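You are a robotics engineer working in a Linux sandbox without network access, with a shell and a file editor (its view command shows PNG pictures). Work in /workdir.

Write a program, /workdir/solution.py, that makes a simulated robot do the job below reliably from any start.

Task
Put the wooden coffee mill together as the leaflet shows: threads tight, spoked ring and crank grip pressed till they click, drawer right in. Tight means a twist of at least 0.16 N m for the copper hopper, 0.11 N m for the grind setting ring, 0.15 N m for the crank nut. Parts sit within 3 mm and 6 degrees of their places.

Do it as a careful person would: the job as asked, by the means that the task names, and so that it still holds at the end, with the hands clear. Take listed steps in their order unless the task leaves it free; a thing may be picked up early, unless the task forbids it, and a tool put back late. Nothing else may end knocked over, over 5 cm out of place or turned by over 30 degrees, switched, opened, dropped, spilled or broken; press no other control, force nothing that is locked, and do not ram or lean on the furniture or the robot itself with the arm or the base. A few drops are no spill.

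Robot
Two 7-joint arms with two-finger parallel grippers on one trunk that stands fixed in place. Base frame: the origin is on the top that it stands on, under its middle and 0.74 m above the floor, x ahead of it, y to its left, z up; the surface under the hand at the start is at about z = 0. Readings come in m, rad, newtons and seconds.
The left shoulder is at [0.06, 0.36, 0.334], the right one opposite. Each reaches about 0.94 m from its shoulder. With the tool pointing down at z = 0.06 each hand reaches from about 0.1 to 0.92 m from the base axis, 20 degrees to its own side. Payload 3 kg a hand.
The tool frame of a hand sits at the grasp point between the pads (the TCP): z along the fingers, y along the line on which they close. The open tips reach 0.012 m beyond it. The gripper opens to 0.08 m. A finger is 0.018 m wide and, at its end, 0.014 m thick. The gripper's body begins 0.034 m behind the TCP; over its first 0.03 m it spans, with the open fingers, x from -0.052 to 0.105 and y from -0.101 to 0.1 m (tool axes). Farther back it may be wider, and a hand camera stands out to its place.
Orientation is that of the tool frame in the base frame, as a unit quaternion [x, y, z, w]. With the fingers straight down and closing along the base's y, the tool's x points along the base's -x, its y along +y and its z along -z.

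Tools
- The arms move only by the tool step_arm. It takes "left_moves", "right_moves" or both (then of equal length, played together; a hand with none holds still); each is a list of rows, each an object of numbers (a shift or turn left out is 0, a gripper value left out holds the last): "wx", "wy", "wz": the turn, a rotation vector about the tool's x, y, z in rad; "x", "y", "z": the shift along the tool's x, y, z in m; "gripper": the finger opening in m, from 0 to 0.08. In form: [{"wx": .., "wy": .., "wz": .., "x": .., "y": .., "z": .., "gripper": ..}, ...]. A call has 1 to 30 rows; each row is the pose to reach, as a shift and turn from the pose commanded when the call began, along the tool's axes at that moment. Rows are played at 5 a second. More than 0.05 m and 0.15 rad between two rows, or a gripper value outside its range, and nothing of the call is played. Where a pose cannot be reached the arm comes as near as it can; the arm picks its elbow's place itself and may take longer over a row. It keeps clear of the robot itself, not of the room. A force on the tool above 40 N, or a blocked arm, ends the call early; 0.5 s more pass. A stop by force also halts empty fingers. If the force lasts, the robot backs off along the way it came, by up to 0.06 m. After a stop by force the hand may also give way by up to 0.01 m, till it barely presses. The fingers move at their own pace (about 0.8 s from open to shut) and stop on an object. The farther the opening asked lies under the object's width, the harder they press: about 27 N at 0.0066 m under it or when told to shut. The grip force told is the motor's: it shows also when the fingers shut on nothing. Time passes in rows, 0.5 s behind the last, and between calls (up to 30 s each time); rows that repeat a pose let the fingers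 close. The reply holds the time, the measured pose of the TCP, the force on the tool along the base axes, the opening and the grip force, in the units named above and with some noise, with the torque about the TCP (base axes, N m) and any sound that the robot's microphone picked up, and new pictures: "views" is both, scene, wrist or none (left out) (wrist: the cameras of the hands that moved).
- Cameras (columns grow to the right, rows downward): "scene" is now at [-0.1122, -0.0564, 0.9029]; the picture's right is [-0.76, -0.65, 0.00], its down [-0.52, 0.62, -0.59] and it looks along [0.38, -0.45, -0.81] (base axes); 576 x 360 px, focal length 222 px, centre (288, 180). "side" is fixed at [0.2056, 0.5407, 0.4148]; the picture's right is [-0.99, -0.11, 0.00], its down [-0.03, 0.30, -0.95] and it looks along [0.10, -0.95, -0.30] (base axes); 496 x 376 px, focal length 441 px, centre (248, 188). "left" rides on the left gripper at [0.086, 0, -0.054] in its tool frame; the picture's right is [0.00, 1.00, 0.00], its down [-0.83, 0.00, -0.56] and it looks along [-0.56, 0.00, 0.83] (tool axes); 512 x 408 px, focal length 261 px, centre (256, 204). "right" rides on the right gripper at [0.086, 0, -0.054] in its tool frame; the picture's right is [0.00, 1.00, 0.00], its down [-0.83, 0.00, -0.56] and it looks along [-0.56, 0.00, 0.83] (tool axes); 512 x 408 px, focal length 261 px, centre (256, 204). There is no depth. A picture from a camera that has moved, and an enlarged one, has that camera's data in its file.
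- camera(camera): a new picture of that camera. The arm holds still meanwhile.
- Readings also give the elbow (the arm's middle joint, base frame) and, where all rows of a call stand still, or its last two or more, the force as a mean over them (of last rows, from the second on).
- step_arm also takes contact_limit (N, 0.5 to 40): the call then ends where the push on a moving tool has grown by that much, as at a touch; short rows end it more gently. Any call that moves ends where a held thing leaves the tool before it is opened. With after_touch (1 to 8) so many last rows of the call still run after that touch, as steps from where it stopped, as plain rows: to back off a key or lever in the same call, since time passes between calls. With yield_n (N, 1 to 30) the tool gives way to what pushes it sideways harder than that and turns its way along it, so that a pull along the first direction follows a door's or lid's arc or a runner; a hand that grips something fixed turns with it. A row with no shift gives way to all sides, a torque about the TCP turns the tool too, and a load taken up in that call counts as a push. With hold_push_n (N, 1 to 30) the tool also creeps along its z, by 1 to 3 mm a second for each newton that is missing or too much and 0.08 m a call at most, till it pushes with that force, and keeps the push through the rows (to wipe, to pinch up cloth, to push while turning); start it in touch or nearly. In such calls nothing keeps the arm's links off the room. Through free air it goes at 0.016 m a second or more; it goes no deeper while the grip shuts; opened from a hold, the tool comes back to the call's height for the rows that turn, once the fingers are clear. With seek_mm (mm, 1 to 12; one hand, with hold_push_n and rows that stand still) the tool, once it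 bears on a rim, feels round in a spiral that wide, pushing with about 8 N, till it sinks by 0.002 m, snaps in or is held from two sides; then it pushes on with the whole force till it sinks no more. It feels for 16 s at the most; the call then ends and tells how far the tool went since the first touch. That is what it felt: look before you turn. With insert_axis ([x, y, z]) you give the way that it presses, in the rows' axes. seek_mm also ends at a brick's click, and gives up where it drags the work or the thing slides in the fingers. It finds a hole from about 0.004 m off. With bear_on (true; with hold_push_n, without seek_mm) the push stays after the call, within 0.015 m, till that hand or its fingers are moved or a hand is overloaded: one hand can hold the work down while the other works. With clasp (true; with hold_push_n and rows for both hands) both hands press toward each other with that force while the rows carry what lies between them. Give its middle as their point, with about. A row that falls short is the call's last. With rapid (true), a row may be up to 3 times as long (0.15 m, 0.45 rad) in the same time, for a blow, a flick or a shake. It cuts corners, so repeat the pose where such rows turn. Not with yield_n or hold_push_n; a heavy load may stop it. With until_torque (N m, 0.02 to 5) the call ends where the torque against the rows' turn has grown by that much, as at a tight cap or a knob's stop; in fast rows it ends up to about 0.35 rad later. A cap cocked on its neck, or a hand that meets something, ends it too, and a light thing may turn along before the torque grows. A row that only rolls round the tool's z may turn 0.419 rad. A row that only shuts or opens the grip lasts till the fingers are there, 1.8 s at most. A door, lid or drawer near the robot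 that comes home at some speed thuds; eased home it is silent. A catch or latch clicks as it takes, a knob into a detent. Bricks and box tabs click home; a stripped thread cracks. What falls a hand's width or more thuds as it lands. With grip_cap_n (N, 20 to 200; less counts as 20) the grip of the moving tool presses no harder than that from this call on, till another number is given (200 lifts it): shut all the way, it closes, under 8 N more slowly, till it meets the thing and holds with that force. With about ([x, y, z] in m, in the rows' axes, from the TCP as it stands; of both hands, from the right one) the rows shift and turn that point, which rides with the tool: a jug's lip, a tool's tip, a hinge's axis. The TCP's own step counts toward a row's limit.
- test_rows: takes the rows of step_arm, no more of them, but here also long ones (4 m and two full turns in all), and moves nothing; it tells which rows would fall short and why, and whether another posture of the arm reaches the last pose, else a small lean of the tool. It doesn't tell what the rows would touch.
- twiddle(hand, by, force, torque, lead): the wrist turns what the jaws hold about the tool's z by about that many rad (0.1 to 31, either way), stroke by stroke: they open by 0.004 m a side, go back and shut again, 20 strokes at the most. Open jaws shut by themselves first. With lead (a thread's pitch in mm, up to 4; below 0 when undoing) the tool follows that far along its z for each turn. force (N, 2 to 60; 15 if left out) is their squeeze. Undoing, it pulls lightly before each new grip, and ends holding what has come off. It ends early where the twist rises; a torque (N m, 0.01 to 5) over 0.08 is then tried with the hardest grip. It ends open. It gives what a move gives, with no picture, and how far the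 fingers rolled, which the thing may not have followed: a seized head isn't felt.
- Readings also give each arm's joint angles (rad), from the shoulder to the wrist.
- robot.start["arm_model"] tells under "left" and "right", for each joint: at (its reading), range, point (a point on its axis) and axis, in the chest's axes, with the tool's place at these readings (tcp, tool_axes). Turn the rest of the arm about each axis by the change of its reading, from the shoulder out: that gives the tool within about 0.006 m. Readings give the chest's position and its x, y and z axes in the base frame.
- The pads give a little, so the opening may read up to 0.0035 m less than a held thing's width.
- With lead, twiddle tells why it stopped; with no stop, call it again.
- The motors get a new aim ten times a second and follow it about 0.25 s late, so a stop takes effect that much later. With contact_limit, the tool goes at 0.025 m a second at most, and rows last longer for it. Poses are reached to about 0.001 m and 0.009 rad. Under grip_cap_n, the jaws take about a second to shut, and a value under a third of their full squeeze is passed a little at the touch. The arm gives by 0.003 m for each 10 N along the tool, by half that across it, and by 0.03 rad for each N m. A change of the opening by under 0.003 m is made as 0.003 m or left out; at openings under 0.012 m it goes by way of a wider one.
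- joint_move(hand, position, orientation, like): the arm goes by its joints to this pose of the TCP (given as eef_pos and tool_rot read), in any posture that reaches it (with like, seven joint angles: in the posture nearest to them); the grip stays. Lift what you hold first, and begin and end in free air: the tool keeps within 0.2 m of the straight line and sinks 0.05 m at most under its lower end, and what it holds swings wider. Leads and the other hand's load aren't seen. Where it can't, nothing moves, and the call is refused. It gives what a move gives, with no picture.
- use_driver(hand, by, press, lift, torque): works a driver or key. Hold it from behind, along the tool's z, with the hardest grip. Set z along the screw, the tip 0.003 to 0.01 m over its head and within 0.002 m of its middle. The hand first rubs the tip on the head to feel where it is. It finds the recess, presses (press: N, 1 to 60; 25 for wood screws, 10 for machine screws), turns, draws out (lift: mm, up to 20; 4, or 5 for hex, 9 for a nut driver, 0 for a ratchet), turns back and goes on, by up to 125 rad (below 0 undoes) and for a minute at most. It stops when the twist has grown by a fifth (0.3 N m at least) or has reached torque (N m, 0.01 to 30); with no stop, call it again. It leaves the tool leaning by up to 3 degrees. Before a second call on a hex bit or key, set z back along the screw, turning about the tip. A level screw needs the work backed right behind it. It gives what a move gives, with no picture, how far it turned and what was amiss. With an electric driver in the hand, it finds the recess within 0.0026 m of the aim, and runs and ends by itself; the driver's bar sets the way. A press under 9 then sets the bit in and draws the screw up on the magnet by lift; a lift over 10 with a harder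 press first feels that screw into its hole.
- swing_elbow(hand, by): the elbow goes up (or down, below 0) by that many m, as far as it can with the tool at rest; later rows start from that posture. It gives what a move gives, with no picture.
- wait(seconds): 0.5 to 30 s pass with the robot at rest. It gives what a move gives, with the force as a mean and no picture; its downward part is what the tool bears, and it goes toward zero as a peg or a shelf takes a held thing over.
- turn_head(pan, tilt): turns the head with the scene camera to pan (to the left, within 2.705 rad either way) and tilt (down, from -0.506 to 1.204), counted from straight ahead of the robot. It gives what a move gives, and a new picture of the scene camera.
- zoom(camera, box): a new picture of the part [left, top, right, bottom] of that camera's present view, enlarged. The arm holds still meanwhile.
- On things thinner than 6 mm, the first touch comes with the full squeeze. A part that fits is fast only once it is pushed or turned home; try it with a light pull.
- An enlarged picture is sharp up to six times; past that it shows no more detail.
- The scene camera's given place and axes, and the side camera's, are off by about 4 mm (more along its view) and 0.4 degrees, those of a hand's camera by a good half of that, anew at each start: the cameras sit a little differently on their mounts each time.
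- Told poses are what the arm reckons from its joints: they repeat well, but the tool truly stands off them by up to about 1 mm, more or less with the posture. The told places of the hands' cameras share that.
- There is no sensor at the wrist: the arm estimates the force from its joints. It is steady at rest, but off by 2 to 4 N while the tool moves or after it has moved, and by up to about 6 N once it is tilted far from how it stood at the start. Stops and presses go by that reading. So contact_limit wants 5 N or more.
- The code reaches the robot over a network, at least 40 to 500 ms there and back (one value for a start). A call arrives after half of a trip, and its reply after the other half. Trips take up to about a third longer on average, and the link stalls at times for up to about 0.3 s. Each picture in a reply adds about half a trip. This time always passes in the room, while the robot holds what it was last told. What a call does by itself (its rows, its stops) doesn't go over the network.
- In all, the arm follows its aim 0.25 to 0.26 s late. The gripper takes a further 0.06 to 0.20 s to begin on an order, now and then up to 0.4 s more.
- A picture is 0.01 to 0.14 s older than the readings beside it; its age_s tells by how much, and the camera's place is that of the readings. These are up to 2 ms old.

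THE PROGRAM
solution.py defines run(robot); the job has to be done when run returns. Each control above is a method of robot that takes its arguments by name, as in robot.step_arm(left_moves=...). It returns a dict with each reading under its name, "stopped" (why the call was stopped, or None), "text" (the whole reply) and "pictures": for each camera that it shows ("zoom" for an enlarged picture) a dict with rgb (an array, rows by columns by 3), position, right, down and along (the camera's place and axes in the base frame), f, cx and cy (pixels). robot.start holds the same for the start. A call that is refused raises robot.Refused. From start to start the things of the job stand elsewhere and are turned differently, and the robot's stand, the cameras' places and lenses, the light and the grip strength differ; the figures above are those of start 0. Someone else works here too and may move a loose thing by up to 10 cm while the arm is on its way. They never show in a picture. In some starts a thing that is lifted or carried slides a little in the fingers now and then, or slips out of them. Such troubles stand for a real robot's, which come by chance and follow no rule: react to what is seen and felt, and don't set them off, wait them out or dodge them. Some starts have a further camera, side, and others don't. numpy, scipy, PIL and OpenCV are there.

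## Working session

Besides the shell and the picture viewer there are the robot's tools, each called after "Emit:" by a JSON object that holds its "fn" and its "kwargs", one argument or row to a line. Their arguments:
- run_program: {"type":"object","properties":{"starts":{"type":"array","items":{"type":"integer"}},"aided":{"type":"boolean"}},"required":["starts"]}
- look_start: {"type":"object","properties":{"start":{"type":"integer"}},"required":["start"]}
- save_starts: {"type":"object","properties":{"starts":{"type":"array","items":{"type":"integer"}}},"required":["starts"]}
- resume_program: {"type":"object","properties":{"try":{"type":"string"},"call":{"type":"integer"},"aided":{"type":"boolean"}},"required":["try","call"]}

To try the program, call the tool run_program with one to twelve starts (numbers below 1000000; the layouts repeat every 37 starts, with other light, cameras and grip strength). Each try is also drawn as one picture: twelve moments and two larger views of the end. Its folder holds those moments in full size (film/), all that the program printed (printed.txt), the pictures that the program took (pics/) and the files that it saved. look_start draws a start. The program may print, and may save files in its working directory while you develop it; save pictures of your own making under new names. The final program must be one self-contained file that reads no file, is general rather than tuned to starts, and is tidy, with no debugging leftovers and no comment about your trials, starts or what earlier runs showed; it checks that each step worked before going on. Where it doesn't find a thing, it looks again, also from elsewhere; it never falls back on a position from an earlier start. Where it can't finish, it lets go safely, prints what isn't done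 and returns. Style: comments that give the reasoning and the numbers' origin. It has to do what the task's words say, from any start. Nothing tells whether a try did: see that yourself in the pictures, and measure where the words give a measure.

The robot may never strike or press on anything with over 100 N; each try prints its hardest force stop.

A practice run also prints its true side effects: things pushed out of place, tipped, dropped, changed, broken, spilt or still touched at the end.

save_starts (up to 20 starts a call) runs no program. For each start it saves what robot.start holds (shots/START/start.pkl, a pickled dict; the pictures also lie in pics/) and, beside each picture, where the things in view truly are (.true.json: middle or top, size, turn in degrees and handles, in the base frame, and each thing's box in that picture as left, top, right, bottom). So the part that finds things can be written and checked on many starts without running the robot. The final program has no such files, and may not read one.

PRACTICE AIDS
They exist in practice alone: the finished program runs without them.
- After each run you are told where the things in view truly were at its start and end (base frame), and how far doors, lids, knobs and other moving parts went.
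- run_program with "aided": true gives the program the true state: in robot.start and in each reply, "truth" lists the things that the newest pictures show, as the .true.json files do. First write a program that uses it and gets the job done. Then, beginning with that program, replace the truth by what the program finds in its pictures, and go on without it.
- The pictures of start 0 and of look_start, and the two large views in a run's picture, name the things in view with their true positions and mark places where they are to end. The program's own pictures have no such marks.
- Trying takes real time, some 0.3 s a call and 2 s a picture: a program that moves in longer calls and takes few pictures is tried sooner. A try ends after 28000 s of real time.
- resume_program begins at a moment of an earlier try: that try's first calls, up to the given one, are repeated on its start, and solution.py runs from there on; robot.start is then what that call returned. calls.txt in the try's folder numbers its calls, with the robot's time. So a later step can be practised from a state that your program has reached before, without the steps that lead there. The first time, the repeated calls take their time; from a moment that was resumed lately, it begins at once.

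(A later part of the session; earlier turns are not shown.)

Emit:
{"fn": "run_program", "kwargs": {
  "starts": [51,52,54,58,60,62,64,65,66,69,71,72],
  "aided": true
}}

```text
start 51: the program ran to its end; ended at 1292 s after 485 calls; force stops 0; side effects: none; picture: runs/049_start51/film.png
truly, at the start (base frame, m): wooden coffee mill middle [0.425, -0.133, 0.04], turned -84.0 degrees; grounds drawer middle [0.242, -0.34, 0.022], turned -17.0 degrees; ring burr middle [0.448, 0.048, 0.01], turned 46.0 degrees; burr shaft middle [0.402, -0.293, 0.066], turned -112.0 degrees; bronze bush middle [0.481, -0.399, 0.012], turned -121.0 degrees; crank spacer middle [0.307, -0.18, 0.004], turned 6.0 degrees; mill crank middle [0.194, -0.05, 0.012], turned 21.0 degrees; copper hopper middle [0.196, -0.213, 0.028], turned -62.0 degrees; spoked bearing ring middle [0.336, 0.126, 0.01], turned 35.0 degrees; grind setting ring middle [0.314, 0.004, 0.01], turned 37.0 degrees; crank nut middle [0.172, 0.05, 0.009], turned 141.0 degrees; crank grip middle [0.24, 0.059, 0.014], turned -9.0 degrees; shaft holder middle [0.389, -0.325, 0.014], turned -112.0 degrees; leaflet middle [0.613, -0.178, 0.133], turned -92.0 degrees; mesh filter middle [0.44, 0.25, 0.032], turned -90.0 degrees; teal dripper middle [0.31, 0.239, 0.033], turned -90.0 degrees
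truly, at the end (base frame, m): wooden coffee mill middle [0.425, -0.133, 0.04], turned -88.0 degrees; grounds drawer middle [0.403, -0.133, 0.032], turned -88.0 degrees; ring burr middle [0.425, -0.133, 0.08], turned 158.0 degrees; burr shaft middle [0.425, -0.133, 0.121], turned -7.0 degrees; bronze bush middle [0.425, -0.133, 0.136], turned -25.0 degrees; crank spacer middle [0.425, -0.133, 0.156], turned 118.0 degrees; mill crank middle [0.427, -0.17, 0.172], turned -88.0 degrees; copper hopper middle [0.425, -0.133, 0.097], turned -121.0 degrees; spoked bearing ring middle [0.425, -0.133, 0.13], turned -28.0 degrees; grind setting ring middle [0.425, -0.133, 0.142], turned -65.0 degrees; crank nut middle [0.425, -0.134, 0.181], turned -27.0 degrees; crank grip middle [0.428, -0.206, 0.189], turned 59.0 degrees
yaw -88.0 tilt 0.5 share 0.88 
The coffee mill is put together.
[476] END real 1548 cpu 172 MB 221

start 52: the program ran to its end; ended at 1123 s after 467 calls; force stops 0; side effects: none; picture: runs/049_start52/film.png
truly, at the start (base frame, m): wooden coffee mill middle [0.429, -0.128, 0.04], turned -84.0 degrees; grounds drawer middle [0.287, -0.425, 0.022], turned 135.0 degrees; ring burr middle [0.231, -0.202, 0.01], turned 156.0 degrees; burr shaft middle [0.43, -0.262, 0.066], turned -87.0 degrees; bronze bush middle [0.216, -0.113, 0.012], turned -55.0 degrees; crank spacer middle [0.369, -0.291, 0.004], turned 111.0 degrees; mill crank middle [0.239, 0.008, 0.012], turned 27.0 degrees; copper hopper middle [0.303, -0.101, 0.028], turned 63.0 degrees; spoked bearing ring middle [0.46, 0.097, 0.01], turned 29.0 degrees; grind setting ring middle [0.355, 0.051, 0.01], turned 9.0 degrees; crank nut middle [0.243, 0.079, 0.009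], turned -120.0 degrees; crank grip middle [0.212, 0.132, 0.014], turned -30.0 degrees; leaflet middle [0.624, -0.12, 0.133], turned -90.0 degrees; shaft holder middle [0.432, -0.297, 0.014], turned -87.0 degrees; mesh filter middle [0.44, 0.25, 0.032], turned -90.0 degrees; teal dripper middle [0.31, 0.239, 0.033], turned -90.0 degrees
truly, at the end (base frame, m): wooden coffee mill middle [0.429, -0.128, 0.04], turned -90.0 degrees; grounds drawer middle [0.408, -0.128, 0.032], turned -89.0 degrees; ring burr middle [0.43, -0.129, 0.08], turned 86.0 degrees; burr shaft middle [0.43, -0.128, 0.121], turned -90.0 degrees; bronze bush middle [0.43, -0.128, 0.136], turned -162.0 degrees; crank spacer middle [0.43, -0.128, 0.157], turned 42.0 degrees; mill crank middle [0.467, -0.128, 0.169], turned 0.0 degrees; copper hopper middle [0.429, -0.128, 0.097], turned -160.0 degrees; spoked bearing ring middle [0.429, -0.128, 0.13], turned -118.0 degrees; grind setting ring middle [0.429, -0.128, 0.142], turned -99.0 degrees; crank nut middle [0.27, 0.156, 0.011], turned 125.0 degrees; crank grip middle [0.212, 0.132, 0.014], turned -30.0 degrees
ke the crank nut to its place. Not done: crank nut, crank grip.
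[460] END real 1872 cpu 623 MB 379

start 54: the program ran to its end; ended at 1514 s after 614 calls; force stops 0; side effects: none; picture: runs/049_start54/film.png
truly, at the start (base frame, m): wooden coffee mill middle [0.391, -0.212, 0.04], turned -92.0 degrees; grounds drawer middle [0.183, -0.496, 0.022], turned -125.0 degrees; ring burr middle [0.166, -0.202, 0.01], turned -149.0 degrees; burr shaft middle [0.421, -0.346, 0.066], turned -103.0 degrees; bronze bush middle [0.5, -0.38, 0.012], turned 97.0 degrees; crank spacer middle [0.584, 0.03, 0.004], turned -84.0 degrees; mill crank middle [0.162, -0.114, 0.012], turned 39.0 degrees; copper hopper middle [0.236, -0.017, 0.028], turned 91.0 degrees; spoked bearing ring middle [0.41, 0.049, 0.01], turned -68.0 degrees; grind setting ring middle [0.405, -0.095, 0.01], turned -104.0 degrees; crank nut middle [0.185, 0.06, 0.009], turned 162.0 degrees; crank grip middle [0.259, -0.135, 0.014], turned -43.0 degrees; leaflet middle [0.627, -0.239, 0.133], turned -90.0 degrees; shaft holder middle [0.413, -0.38, 0.014], turned -103.0 degrees; mesh filter middle [0.44, 0.15, 0.032], turned -90.0 degrees; teal dripper middle [0.31, 0.139, 0.033], turned -90.0 degrees
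truly, at the end (base frame, m): wooden coffee mill middle [0.392, -0.213, 0.04], turned -96.0 degrees; grounds drawer middle [0.371, -0.211, 0.032], turned -96.0 degrees; ring burr middle [0.392, -0.213, 0.08], turned -145.0 degrees; burr shaft middle [0.392, -0.213, 0.121], turned -104.0 degrees; bronze bush middle [0.392, -0.213, 0.136], turned -24.0 degrees; crank spacer middle [0.392, -0.213, 0.156], turned 60.0 degrees; mill crank middle [0.389, -0.249, 0.172], turned -96.0 degrees; copper hopper middle [0.392, -0.213, 0.097], turned 123.0 degrees; spoked bearing ring middle [0.392, -0.213, 0.13], turned -6.0 degrees; grind setting ring middle [0.392, -0.213, 0.142], turned 137.0 degrees; crank nut middle [0.392, -0.214, 0.18], turned -71.0 degrees; crank grip middle [0.385, -0.285, 0.189], turned 52.0 degrees
yaw -95.6 tilt 0.8 share 0.89 
The coffee mill is put together.
[605] END real 1804 cpu 238 MB 214

start 58: the program ran to its end; ended at 1546 s after 537 calls; force stops 0; side effects: none; picture: runs/049_start58/film.png
truly, at the start (base frame, m): wooden coffee mill middle [0.391, -0.104, 0.04], turned -88.0 degrees; grounds drawer middle [0.22, -0.406, 0.022], turned 131.0 degrees; ring burr middle [0.316, -0.246, 0.01], turned 23.0 degrees; burr shaft middle [0.464, -0.286, 0.066], turned -93.0 degrees; bronze bush middle [0.209, -0.095, 0.012], turned 47.0 degrees; crank spacer middle [0.42, -0.219, 0.004], turned -179.0 degrees; mill crank middle [0.203, 0.037, 0.012], turned -33.0 degrees; copper hopper middle [0.432, 0.009, 0.028], turned -88.0 degrees; spoked bearing ring middle [0.447, 0.141, 0.01], turned -65.0 degrees; grind setting ring middle [0.328, 0.038, 0.01], turned -80.0 degrees; crank nut middle [0.494, 0.052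, 0.009], turned 176.0 degrees; crank grip middle [0.218, 0.162, 0.014], turned -6.0 degrees; shaft holder middle [0.463, -0.32, 0.014], turned -93.0 degrees; leaflet middle [0.624, -0.12, 0.133], turned -90.0 degrees; mesh filter middle [0.44, 0.25, 0.032], turned -90.0 degrees; leaflet middle [0.624, 0.435, 0.133], turned -90.0 degrees
truly, at the end (base frame, m): wooden coffee mill middle [0.393, -0.104, 0.04], turned -92.0 degrees; grounds drawer middle [0.372, -0.103, 0.032], turned -91.0 degrees; ring burr middle [0.393, -0.104, 0.08], turned -109.0 degrees; burr shaft middle [0.393, -0.104, 0.121], turned -12.0 degrees; bronze bush middle [0.393, -0.104, 0.136], turned -3.0 degrees; crank spacer middle [0.393, -0.104, 0.156], turned 146.0 degrees; mill crank middle [0.392, -0.141, 0.173], turned -92.0 degrees; copper hopper middle [0.393, -0.104, 0.097], turned 170.0 degrees; spoked bearing ring middle [0.393, -0.104, 0.13], turned 177.0 degrees; grind setting ring middle [0.393, -0.104, 0.142], turned 166.0 degrees; crank nut middle [0.393, -0.105, 0.18], turned 113.0 degrees; crank grip middle [0.39, -0.177, 0.189], turned 54.0 degrees
yaw -92.5 tilt 0.5 share 0.88 
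The coffee mill is put together.
[522] END real 1744 cpu 182 MB 214

start 60: the program ran to its end; ended at 1479 s after 577 calls; force stops 0; side effects: none; picture: runs/049_start60/film.png
truly, at the start (base frame, m): wooden coffee mill middle [0.421, -0.184, 0.04], turned -95.0 degrees; grounds drawer middle [0.251, -0.477, 0.022], turned 101.0 degrees; ring burr middle [0.249, -0.176, 0.01], turned 129.0 degrees; burr shaft middle [0.435, -0.319, 0.066], turned -103.0 degrees; bronze bush middle [0.237, -0.355, 0.012], turned -176.0 degrees; crank spacer middle [0.221, -0.081, 0.004], turned 78.0 degrees; mill crank middle [0.104, -0.094, 0.012], turned -180.0 degrees; copper hopper middle [0.457, -0.051, 0.028], turned -101.0 degrees; spoked bearing ring middle [0.389, 0.082, 0.01], turned -145.0 degrees; grind setting ring middle [0.285, -0.037, 0.01], turned -89.0 degrees; crank nut middle [0.207, 0.159, 0.009], turned -77.0 degrees; crank grip middle [0.203, 0.051, 0.014], turned 79.0 degrees; leaflet middle [0.618, -0.136, 0.133], turned -90.0 degrees; shaft holder middle [0.427, -0.353, 0.014], turned -103.0 degrees; mesh filter middle [0.44, 0.2, 0.032], turned -90.0 degrees
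truly, at the end (base frame, m): wooden coffee mill middle [0.423, -0.185, 0.04], turned -98.0 degrees; grounds drawer middle [0.402, -0.182, 0.032], turned -98.0 degrees; ring burr middle [0.423, -0.185, 0.08], turned -81.0 degrees; burr shaft middle [0.423, -0.185, 0.121], turned -106.0 degrees; bronze bush middle [0.423, -0.185, 0.136], turned 86.0 degrees; crank spacer middle [0.423, -0.185, 0.156], turned -22.0 degrees; mill crank middle [0.418, -0.221, 0.173], turned -98.0 degrees; copper hopper middle [0.423, -0.185, 0.097], turned 149.0 degrees; spoked bearing ring middle [0.423, -0.185, 0.13], turned -82.0 degrees; grind setting ring middle [0.423, -0.185, 0.142], turned 153.0 degrees; crank nut middle [0.422, -0.185, 0.18], turned 143.0 degrees; crank grip middle [0.413, -0.257, 0.189], turned 74.0 degrees
yaw -97.7 tilt 0.3 share 0.90 
The coffee mill is put together.
[568] END real 1717 cpu 207 MB 221

start 62: the program ran to its end; ended at 1383 s after 585 calls; force stops 0; side effects: none; picture: runs/049_start62/film.png
truly, at the start (base frame, m): wooden coffee mill middle [0.401, -0.1, 0.04], turned -81.0 degrees; grounds drawer middle [0.272, -0.43, 0.022], turned -115.0 degrees; ring burr middle [0.238, -0.315, 0.01], turned -62.0 degrees; burr shaft middle [0.426, -0.28, 0.066], turned -93.0 degrees; bronze bush middle [0.5, -0.348, 0.012], turned 38.0 degrees; crank spacer middle [0.104, 0.087, 0.004], turned 101.0 degrees; mill crank middle [0.265, -0.134, 0.012], turned -147.0 degrees; copper hopper middle [0.136, -0.175, 0.028], turned -111.0 degrees; spoked bearing ring middle [0.341, 0.1, 0.01], turned -60.0 degrees; grind setting ring middle [0.275, 0.011, 0.01], turned -68.0 degrees; crank nut middle [0.105, -0.088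, 0.009], turned -110.0 degrees; crank grip middle [0.118, -0.016, 0.014], turned -30.0 degrees; leaflet middle [0.598, -0.048, 0.133], turned -92.0 degrees; shaft holder middle [0.424, -0.315, 0.014], turned -93.0 degrees; mesh filter middle [0.44, 0.25, 0.032], turned -90.0 degrees; teal dripper middle [0.31, 0.239, 0.033], turned -90.0 degrees
truly, at the end (base frame, m): wooden coffee mill middle [0.401, -0.1, 0.04], turned -85.0 degrees; grounds drawer middle [0.38, -0.102, 0.032], turned -85.0 degrees; ring burr middle [0.401, -0.101, 0.08], turned 13.0 degrees; burr shaft middle [0.401, -0.101, 0.121], turned -3.0 degrees; bronze bush middle [0.401, -0.101, 0.136], turned -69.0 degrees; crank spacer middle [0.401, -0.101, 0.156], turned -167.0 degrees; mill crank middle [0.404, -0.137, 0.172], turned -85.0 degrees; copper hopper middle [0.401, -0.1, 0.097], turned -128.0 degrees; spoked bearing ring middle [0.401, -0.1, 0.13], turned 55.0 degrees; grind setting ring middle [0.401, -0.1, 0.142], turned -176.0 degrees; crank nut middle [0.401, -0.101, 0.181], turned -167.0 degrees; crank grip middle [0.407, -0.173, 0.189], turned 60.0 degrees
yaw -85.3 tilt 0.3 share 0.88 
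The coffee mill is put together.
[571] END real 1651 cpu 214 MB 305

start 64: the program ran to its end; ended at 1470 s after 574 calls; force stops 0; side effects: none; picture: runs/049_start64/film.png
truly, at the start (base frame, m): wooden coffee mill middle [0.42, -0.131, 0.04], turned -90.0 degrees; grounds drawer middle [0.189, -0.149, 0.022], turned 43.0 degrees; ring burr middle [0.313, 0.093, 0.01], turned 167.0 degrees; burr shaft middle [0.448, -0.257, 0.066], turned -89.0 degrees; bronze bush middle [0.384, -0.321, 0.012], turned -65.0 degrees; crank spacer middle [0.431, 0.073, 0.004], turned -163.0 degrees; mill crank middle [0.295, -0.148, 0.012], turned 97.0 degrees; copper hopper middle [0.46, -0.008, 0.028], turned -50.0 degrees; spoked bearing ring middle [0.435, 0.148, 0.01], turned -60.0 degrees; grind setting ring middle [0.34, 0.02, 0.01], turned 167.0 degrees; crank nut middle [0.211, -0.024, 0.009], turned -135.0 degrees; crank grip middle [0.092, 0.001, 0.014], turned 19.0 degrees; leaflet middle [0.621, -0.131, 0.133], turned -89.0 degrees; shaft holder middle [0.449, -0.292, 0.014], turned -89.0 degrees; mesh filter middle [0.44, 0.25, 0.032], turned -90.0 degrees
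truly, at the end (base frame, m): wooden coffee mill middle [0.396, -0.113, 0.04], turned -96.0 degrees; grounds drawer middle [0.374, -0.112, 0.032], turned -96.0 degrees; ring burr middle [0.395, -0.113, 0.08], turned -169.0 degrees; burr shaft middle [0.395, -0.113, 0.121], turned 165.0 degrees; bronze bush middle [0.395, -0.113, 0.136], turned 176.0 degrees; crank spacer middle [0.395, -0.113, 0.156], turned -37.0 degrees; mill crank middle [0.392, -0.15, 0.172], turned -96.0 degrees; copper hopper middle [0.396, -0.113, 0.097], turned 162.0 degrees; spoked bearing ring middle [0.396, -0.113, 0.13], turned -156.0 degrees; grind setting ring middle [0.396, -0.113, 0.142], turned 71.0 degrees; crank nut middle [0.396, -0.114, 0.181], turned -1.0 degrees; crank grip middle [0.388, -0.186, 0.189], turned 75.0 degrees
yaw -96.2 tilt 0.8 share 0.90 
The coffee mill is put together.
[565] END real 1669 cpu 212 MB 221

start 65: the program ran to its end; ended at 1373 s after 589 calls; force stops 0; side effects: none; picture: runs/049_start65/film.png
truly, at the start (base frame, m): wooden coffee mill middle [0.389, -0.117, 0.04], turned -92.0 degrees; grounds drawer middle [0.299, -0.287, 0.022], turned -100.0 degrees; ring burr middle [0.253, -0.184, 0.01], turned 140.0 degrees; burr shaft middle [0.444, -0.232, 0.066], turned -89.0 degrees; bronze bush middle [0.307, -0.417, 0.012], turned 88.0 degrees; crank spacer middle [0.11, 0.08, 0.004], turned -22.0 degrees; mill crank middle [0.198, -0.007, 0.012], turned 30.0 degrees; copper hopper middle [0.157, -0.104, 0.028], turned 7.0 degrees; spoked bearing ring middle [0.426, 0.055, 0.01], turned -6.0 degrees; grind setting ring middle [0.264, -0.1, 0.01], turned -58.0 degrees; crank nut middle [0.082, -0.009,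 0.009], turned -53.0 degrees; crank grip middle [0.316, 0.097, 0.014], turned 60.0 degrees; leaflet middle [0.597, -0.073, 0.133], turned -90.0 degrees; shaft holder middle [0.444, -0.267, 0.014], turned -89.0 degrees; mesh filter middle [0.44, 0.25, 0.032], turned -90.0 degrees; teal dripper middle [0.31, 0.239, 0.033], turned -90.0 degrees
truly, at the end (base frame, m): wooden coffee mill middle [0.389, -0.118, 0.04], turned -96.0 degrees; grounds drawer middle [0.368, -0.116, 0.032], turned -96.0 degrees; ring burr middle [0.389, -0.118, 0.08], turned 24.0 degrees; burr shaft middle [0.389, -0.118, 0.121], turned 164.0 degrees; bronze bush middle [0.389, -0.118, 0.136], turned 171.0 degrees; crank spacer middle [0.389, -0.118, 0.156], turned 97.0 degrees; mill crank middle [0.385, -0.154, 0.172], turned -97.0 degrees; copper hopper middle [0.389, -0.118, 0.097], turned -61.0 degrees; spoked bearing ring middle [0.389, -0.118, 0.13], turned -2.0 degrees; grind setting ring middle [0.389, -0.118, 0.142], turned -134.0 degrees; crank nut middle [0.389, -0.119, 0.18], turned 37.0 degrees; crank grip middle [0.381, -0.19, 0.189], turned 50.0 degrees
yaw -96.9 tilt 0.3 share 0.91 
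The coffee mill is put together.
[583] END real 1602 cpu 195 MB 371

start 66: the program ran to its end; ended at 1610 s after 583 calls; force stops 0; side effects: none; picture: runs/049_start66/film.png
truly, at the start (base frame, m): wooden coffee mill middle [0.427, -0.321, 0.04], turned -70.0 degrees; grounds drawer middle [0.184, -0.5, 0.022], turned -121.0 degrees; ring burr middle [0.409, -0.167, 0.01], turned -103.0 degrees; burr shaft middle [0.357, -0.471, 0.066], turned -96.0 degrees; bronze bush middle [0.279, -0.369, 0.012], turned -78.0 degrees; crank spacer middle [0.281, -0.11, 0.004], turned 48.0 degrees; mill crank middle [0.254, -0.271, 0.012], turned 34.0 degrees; copper hopper middle [0.144, -0.214, 0.028], turned 73.0 degrees; spoked bearing ring middle [0.447, -0.057, 0.01], turned 11.0 degrees; grind setting ring middle [0.315, -0.19, 0.01], turned -94.0 degrees; crank nut middle [0.22, -0.109, 0.009], turned -46.0 degrees; crank grip middle [0.229, -0.188, 0.014], turned 96.0 degrees; shaft holder middle [0.354, -0.505, 0.014], turned -96.0 degrees; leaflet middle [0.624, -0.32, 0.133], turned -90.0 degrees; leaflet middle [0.624, 0.235, 0.133], turned -90.0 degrees; mesh filter middle [0.44, 0.05, 0.032], turned -90.0 degrees
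truly, at the end (base frame, m): wooden coffee mill middle [0.427, -0.32, 0.04], turned -74.0 degrees; grounds drawer middle [0.407, -0.327, 0.032], turned -74.0 degrees; ring burr middle [0.427, -0.32, 0.08], turned -57.0 degrees; burr shaft middle [0.428, -0.32, 0.121], turned -172.0 degrees; bronze bush middle [0.427, -0.32, 0.136], turned -170.0 degrees; crank spacer middle [0.427, -0.32, 0.156], turned -10.0 degrees; mill crank middle [0.438, -0.355, 0.172], turned -73.0 degrees; copper hopper middle [0.427, -0.32, 0.097], turned 7.0 degrees; spoked bearing ring middle [0.427, -0.32, 0.13], turned -22.0 degrees; grind setting ring middle [0.427, -0.32, 0.142], turned 174.0 degrees; crank nut middle [0.427, -0.321, 0.18], turned 132.0 degrees; crank grip middle [0.449, -0.39, 0.189], turned 74.0 degrees
yaw -73.3 tilt 0.5 share 0.89 
The coffee mill is put together.
[575] END real 1828 cpu 272 MB 262

start 69: the program ran to its end; ended at 1434 s after 597 calls; force stops 1, the hardest at 40 N; side effects: none; picture: runs/049_start69/film.png
truly, at the start (base frame, m): wooden coffee mill middle [0.41, -0.22, 0.04], turned -90.0 degrees; grounds drawer middle [0.244, -0.406, 0.022], turned 161.0 degrees; ring burr middle [0.241, -0.253, 0.01], turned -54.0 degrees; burr shaft middle [0.38, -0.383, 0.066], turned -93.0 degrees; bronze bush middle [0.388, -0.319, 0.012], turned 66.0 degrees; crank spacer middle [0.307, -0.197, 0.004], turned 108.0 degrees; mill crank middle [0.093, -0.167, 0.012], turned 63.0 degrees; copper hopper middle [0.317, -0.005, 0.028], turned 177.0 degrees; spoked bearing ring middle [0.433, -0.059, 0.01], turned -107.0 degrees; grind setting ring middle [0.29, -0.088, 0.01], turned -84.0 degrees; crank nut middle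 [0.377, 0.063, 0.009], turned -20.0 degrees; crank grip middle [0.192, -0.051, 0.014], turned 158.0 degrees; leaflet middle [0.589, -0.176, 0.133], turned -90.0 degrees; shaft holder middle [0.379, -0.418, 0.014], turned -93.0 degrees; mesh filter middle [0.44, 0.15, 0.032], turned -90.0 degrees; teal dripper middle [0.31, 0.139, 0.033], turned -90.0 degrees
truly, at the end (base frame, m): wooden coffee mill middle [0.41, -0.22, 0.04], turned -97.0 degrees; grounds drawer middle [0.389, -0.217, 0.032], turned -97.0 degrees; ring burr middle [0.41, -0.219, 0.08], turned -32.0 degrees; burr shaft middle [0.409, -0.22, 0.121], turned -14.0 degrees; bronze bush middle [0.409, -0.22, 0.136], turned -172.0 degrees; crank spacer middle [0.409, -0.22, 0.156], turned -105.0 degrees; mill crank middle [0.405, -0.256, 0.172], turned -97.0 degrees; copper hopper middle [0.41, -0.22, 0.097], turned 24.0 degrees; spoked bearing ring middle [0.41, -0.22, 0.13], turned -139.0 degrees; grind setting ring middle [0.41, -0.22, 0.142], turned 166.0 degrees; crank nut middle [0.409, -0.22, 0.18], turned 1.0 degrees; crank grip middle [0.401, -0.292, 0.189], turned 50.0 degrees
yaw -96.8 tilt 0.6 share 0.91 
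The coffee mill is put together.
[589] END real 1672 cpu 184 MB 215

start 71: the program ran to its end; ended at 1378 s after 546 calls; force stops 0; side effects: none; picture: runs/049_start71/film.png
truly, at the start (base frame, m): wooden coffee mill middle [0.41, -0.12, 0.04], turned -90.0 degrees; grounds drawer middle [0.224, -0.344, 0.022], turned -175.0 degrees; ring burr middle [0.46, -0.399, 0.01], turned -140.0 degrees; burr shaft middle [0.448, -0.24, 0.066], turned -91.0 degrees; bronze bush middle [0.31, -0.126, 0.012], turned -114.0 degrees; crank spacer middle [0.44, 0.167, 0.004], turned 22.0 degrees; mill crank middle [0.275, -0.216, 0.012], turned 17.0 degrees; copper hopper middle [0.443, 0.02, 0.028], turned 12.0 degrees; spoked bearing ring middle [0.428, 0.105, 0.01], turned -81.0 degrees; grind setting ring middle [0.268, -0.04, 0.01], turned -104.0 degrees; crank nut middle [0.353, 0.073, 0.009], turned -47.0 degrees; crank grip middle [0.184, 0.118, 0.014], turned -85.0 degrees; leaflet middle [0.627, -0.1, 0.133], turned -90.0 degrees; shaft holder middle [0.447, -0.275, 0.014], turned -91.0 degrees; mesh filter middle [0.44, 0.25, 0.032], turned -90.0 degrees; teal dripper middle [0.31, 0.239, 0.033], turned -90.0 degrees
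truly, at the end (base frame, m): wooden coffee mill middle [0.409, -0.12, 0.04], turned -94.0 degrees; grounds drawer middle [0.388, -0.118, 0.032], turned -94.0 degrees; ring burr middle [0.41, -0.12, 0.08], turned -14.0 degrees; burr shaft middle [0.409, -0.12, 0.121], turned 168.0 degrees; bronze bush middle [0.409, -0.12, 0.136], turned 49.0 degrees; crank spacer middle [0.409, -0.12, 0.156], turned -14.0 degrees; mill crank middle [0.408, -0.156, 0.173], turned -93.0 degrees; copper hopper middle [0.409, -0.12, 0.097], turned -134.0 degrees; spoked bearing ring middle [0.409, -0.12, 0.13], turned -121.0 degrees; grind setting ring middle [0.409, -0.12, 0.142], turned 53.0 degrees; crank nut middle [0.409, -0.12, 0.18], turned 77.0 degrees; crank grip middle [0.406, -0.192, 0.189], turned 54.0 degrees
yaw -93.2 tilt 0.7 share 0.94 
The coffee mill is put together.
[539] END real 1638 cpu 191 MB 216

start 72: the program ran to its end; ended at 1360 s after 569 calls; force stops 0; side effects: none; picture: runs/049_start72/film.png
truly, at the start (base frame, m): wooden coffee mill middle [0.419, -0.165, 0.04], turned -79.0 degrees; grounds drawer middle [0.235, -0.421, 0.022], turned -126.0 degrees; ring burr middle [0.324, -0.299, 0.01], turned 96.0 degrees; burr shaft middle [0.466, -0.3, 0.066], turned -98.0 degrees; bronze bush middle [0.419, -0.442, 0.012], turned -98.0 degrees; crank spacer middle [0.292, -0.147, 0.004], turned -11.0 degrees; mill crank middle [0.27, -0.224, 0.012], turned -176.0 degrees; copper hopper middle [0.466, -0.033, 0.028], turned -94.0 degrees; spoked bearing ring middle [0.45, 0.068, 0.01], turned 94.0 degrees; grind setting ring middle [0.281, -0.031, 0.01], turned 80.0 degrees; crank nut middle [0.316, 0.091, 0.009],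 turned 55.0 degrees; crank grip middle [0.211, -0.034, 0.014], turned 1.0 degrees; leaflet middle [0.619, -0.2, 0.133], turned -92.0 degrees; shaft holder middle [0.462, -0.335, 0.014], turned -98.0 degrees; mesh filter middle [0.44, 0.2, 0.032], turned -90.0 degrees; teal dripper middle [0.31, 0.189, 0.033], turned -90.0 degrees
truly, at the end (base frame, m): wooden coffee mill middle [0.419, -0.164, 0.04], turned -85.0 degrees; grounds drawer middle [0.398, -0.166, 0.032], turned -85.0 degrees; ring burr middle [0.419, -0.165, 0.08], turned 112.0 degrees; burr shaft middle [0.42, -0.164, 0.121], turned 175.0 degrees; bronze bush middle [0.419, -0.164, 0.136], turned 153.0 degrees; crank spacer middle [0.419, -0.164, 0.156], turned 142.0 degrees; mill crank middle [0.422, -0.201, 0.172], turned -86.0 degrees; copper hopper middle [0.419, -0.164, 0.097], turned 149.0 degrees; spoked bearing ring middle [0.419, -0.164, 0.13], turned 166.0 degrees; grind setting ring middle [0.419, -0.164, 0.142], turned -29.0 degrees; crank nut middle [0.419, -0.165, 0.18], turned 85.0 degrees; crank grip middle [0.425, -0.237, 0.189], turned 60.0 degrees
yaw -85.6 tilt 1.3 share 0.93 
The coffee mill is put together.
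[561] END real 1621 cpu 187 MB 222
```

```bash
cd /workdir; ls; ls dev dev/src; wc -l dev/src/*.py
```

```text
dev
pics
runs
shots
solution.py
start0
stats.py
stats.txt
stats2.py
dev:
a.log
all.sh
b.log
build.sh
cal.py
cmp.py
col.py
col2.py
e1.py
e2.py
e3.py
ed.py
err.py
f0.txt
f1.txt
feas.py
feas2.py
hooks.py
kin0.py
land.py
landz.py
lay0.png
lay1.png
layouts.py
leaf.png
lib.py
lk.py
meas.py
mem.sh
mkstate.py
mont.py
o.png
o1.png
o2.png
o3.png
off.py
open.pkl
ortho.py
p.sh
pics.py
poses.pkl
s.sh
sct.py
sct2.py
self.pkl
src
src_v1
src_v2
src_v3
src_v4
src_v5
src_v6
src_v7
src_v8
src_v9
st.py
state.py
strips.pkl
sv.py
svt.py
t.py
t10.py
t11.py
t12.py
t13.py
t14.py
t15.py
t16.py
t17.py
t18.py
t19.py
t2.py
t20.py
t21.py
t22.py
t23.py
t24.py
t25.py
t26.py
t27.py
t28.py
t29.py
t3.py
t4.py
t5.py
t6.py
t7.py
t8.py
t9.py
tile.py
tint.py
truth.py
unf.py
wire.py
wire2.py
x1.py
x10.py
x11.py
x12.py
x13.py
x14.py
x15.py
x16.py
x17.py
x18.py
x2.py
x3.py
x4.py
x5.py
x6.py
x7.py
x8.py
x9.py
x_cell.py
x_kin.py
x_lib.py

dev/src:
10_geom.py
15_solids.py
20_parts.py
30_arm.py
40_vision.py
45_scan.py
50_cell.py
55_planning.py
60_handling.py
65_survey.py
70_job.py
   159 dev/src/10_geom.py
   131 dev/src/15_solids.py
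   160 dev/src/20_parts.py
   400 dev/src/30_arm.py
   209 dev/src/40_vision.py
   122 dev/src/45_scan.py
   158 dev/src/50_cell.py
   244 dev/src/55_planning.py
   238 dev/src/60_handling.py
   299 dev/src/65_survey.py
   622 dev/src/70_job.py
  2742 total
```

```bash
cd /workdir; for r in runs/049_start*; do echo $r; grep -E '^Trouble|^Giving|not heard|#####|heard: pop' $r/printed.txt | cut -c1-200; done
```

```text
runs/049_start51
[269] step_arm r {'contact_limit': 7.0} [ 426.2 -132.2  158. ] F [0.5, -0.2, 2.0] T [-0.02, 0.05, 0.09] w 37.4 | heard: pop / stopped in row 23 (right hand): touch
[270] ##### forced pop A
[284] ##### popped 0
runs/049_start52
Trouble: the fingers did not close on the copper hopper. Trying again.
Trouble: the crank nut slipped out of the fingers. Trying again.
Trouble: no hand can take the crank nut to its place. Trying again.
Trouble: no hand can take the crank nut to its place. Trying again.
Trouble: no hand can take the crank nut to its place. Trying again.
Trouble: no hand can take the crank nut to its place. Trying again.
Trouble: no hand can take the crank nut to its place. Trying again.
Giving up: no hand can take the crank nut to its place. Not done: crank nut, crank grip.
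runs/049_start54
Trouble: no way to bring the drawer. Trying again.
[535] ##### forced pop B
[560] step_arm r {} [ 386.8 -140.3  196.3] F [-0.3, 2.7, 12.4] T [0.19, 0.02, 0.16] w 27.1 | heard: pop
[562] ##### popped 1
runs/049_start58
Trouble: the crank nut slipped out of the fingers. Trying again.
runs/049_start60
Trouble: the fingers did not close on the ring burr. Trying again.
[319] ##### forced pop A
[326] step_arm l {} [ 423.  -185.   158.9] F [-0.6, -2.9, 0.3] T [0.16, 0.12, -0.17] w 39.0 | heard: pop
[330] ##### popped 1
Trouble: the spoked ring has sprung out of its catch. Trying again.
runs/049_start62
Trouble: no way to bring the grind setting ring. Trying again.
[303] ##### forced pop A
[310] step_arm l {} [ 400.5 -100.5  160. ] F [1.1, 0.8, -1.1] T [-0.26, 0.17, 0.01] w 37.4 | heard: pop
[314] ##### popped 1
Trouble: the spoked ring has sprung out of its catch. Trying again.
runs/049_start64
[518] ##### forced pop B
[540] ##### popped 0
runs/049_start65
Trouble: no way to bring the grind setting ring. Trying again.
Trouble: no way to bring the grind setting ring. Trying again.
[345] ##### forced pop A
[351] step_arm r {} [ 389.1 -117.9  157.6] F [0.7, -1.2, -1.7] T [-0.03, -0.03, 0.0] w 39.0 | heard: pop
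[355] ##### popped 1
Trouble: the spoked ring has sprung out of its catch. Trying again.
runs/049_start66
[507] ##### forced pop B
[533] ##### popped 0
runs/049_start69
Trouble: the fingers did not close on the bronze bush. Trying again.
[333] ##### forced pop A
[340] step_arm l {} [ 410.4 -220.7  159.3] F [-1.1, 0.1, 0.1] T [-0.08, -0.16, -0.14] w 37.5 | heard: pop
[344] ##### popped 1
Trouble: the spoked ring has sprung out of its catch. Trying again.
runs/049_start71
[289] step_arm r {'contact_limit': 7.0} [ 409.7 -118.9  157.5] F [1.3, -1.5, 0.3] T [0.04, 0.22, 0.36] w 37.4 | heard: pop / stopped in row 23 (right hand): touch
[290] ##### forced pop A
[298] step_arm r {} [ 410.4 -119.8  160. ] F [-0.3, -1.1, -1.6] T [0.07, 0.19, 0.05] w 37.4 | heard: pop
[302] ##### popped 1
Trouble: the spoked ring has sprung out of its catch. Trying again.
runs/049_start72
Trouble: the bronze bush is not where it was. Trying again.
```

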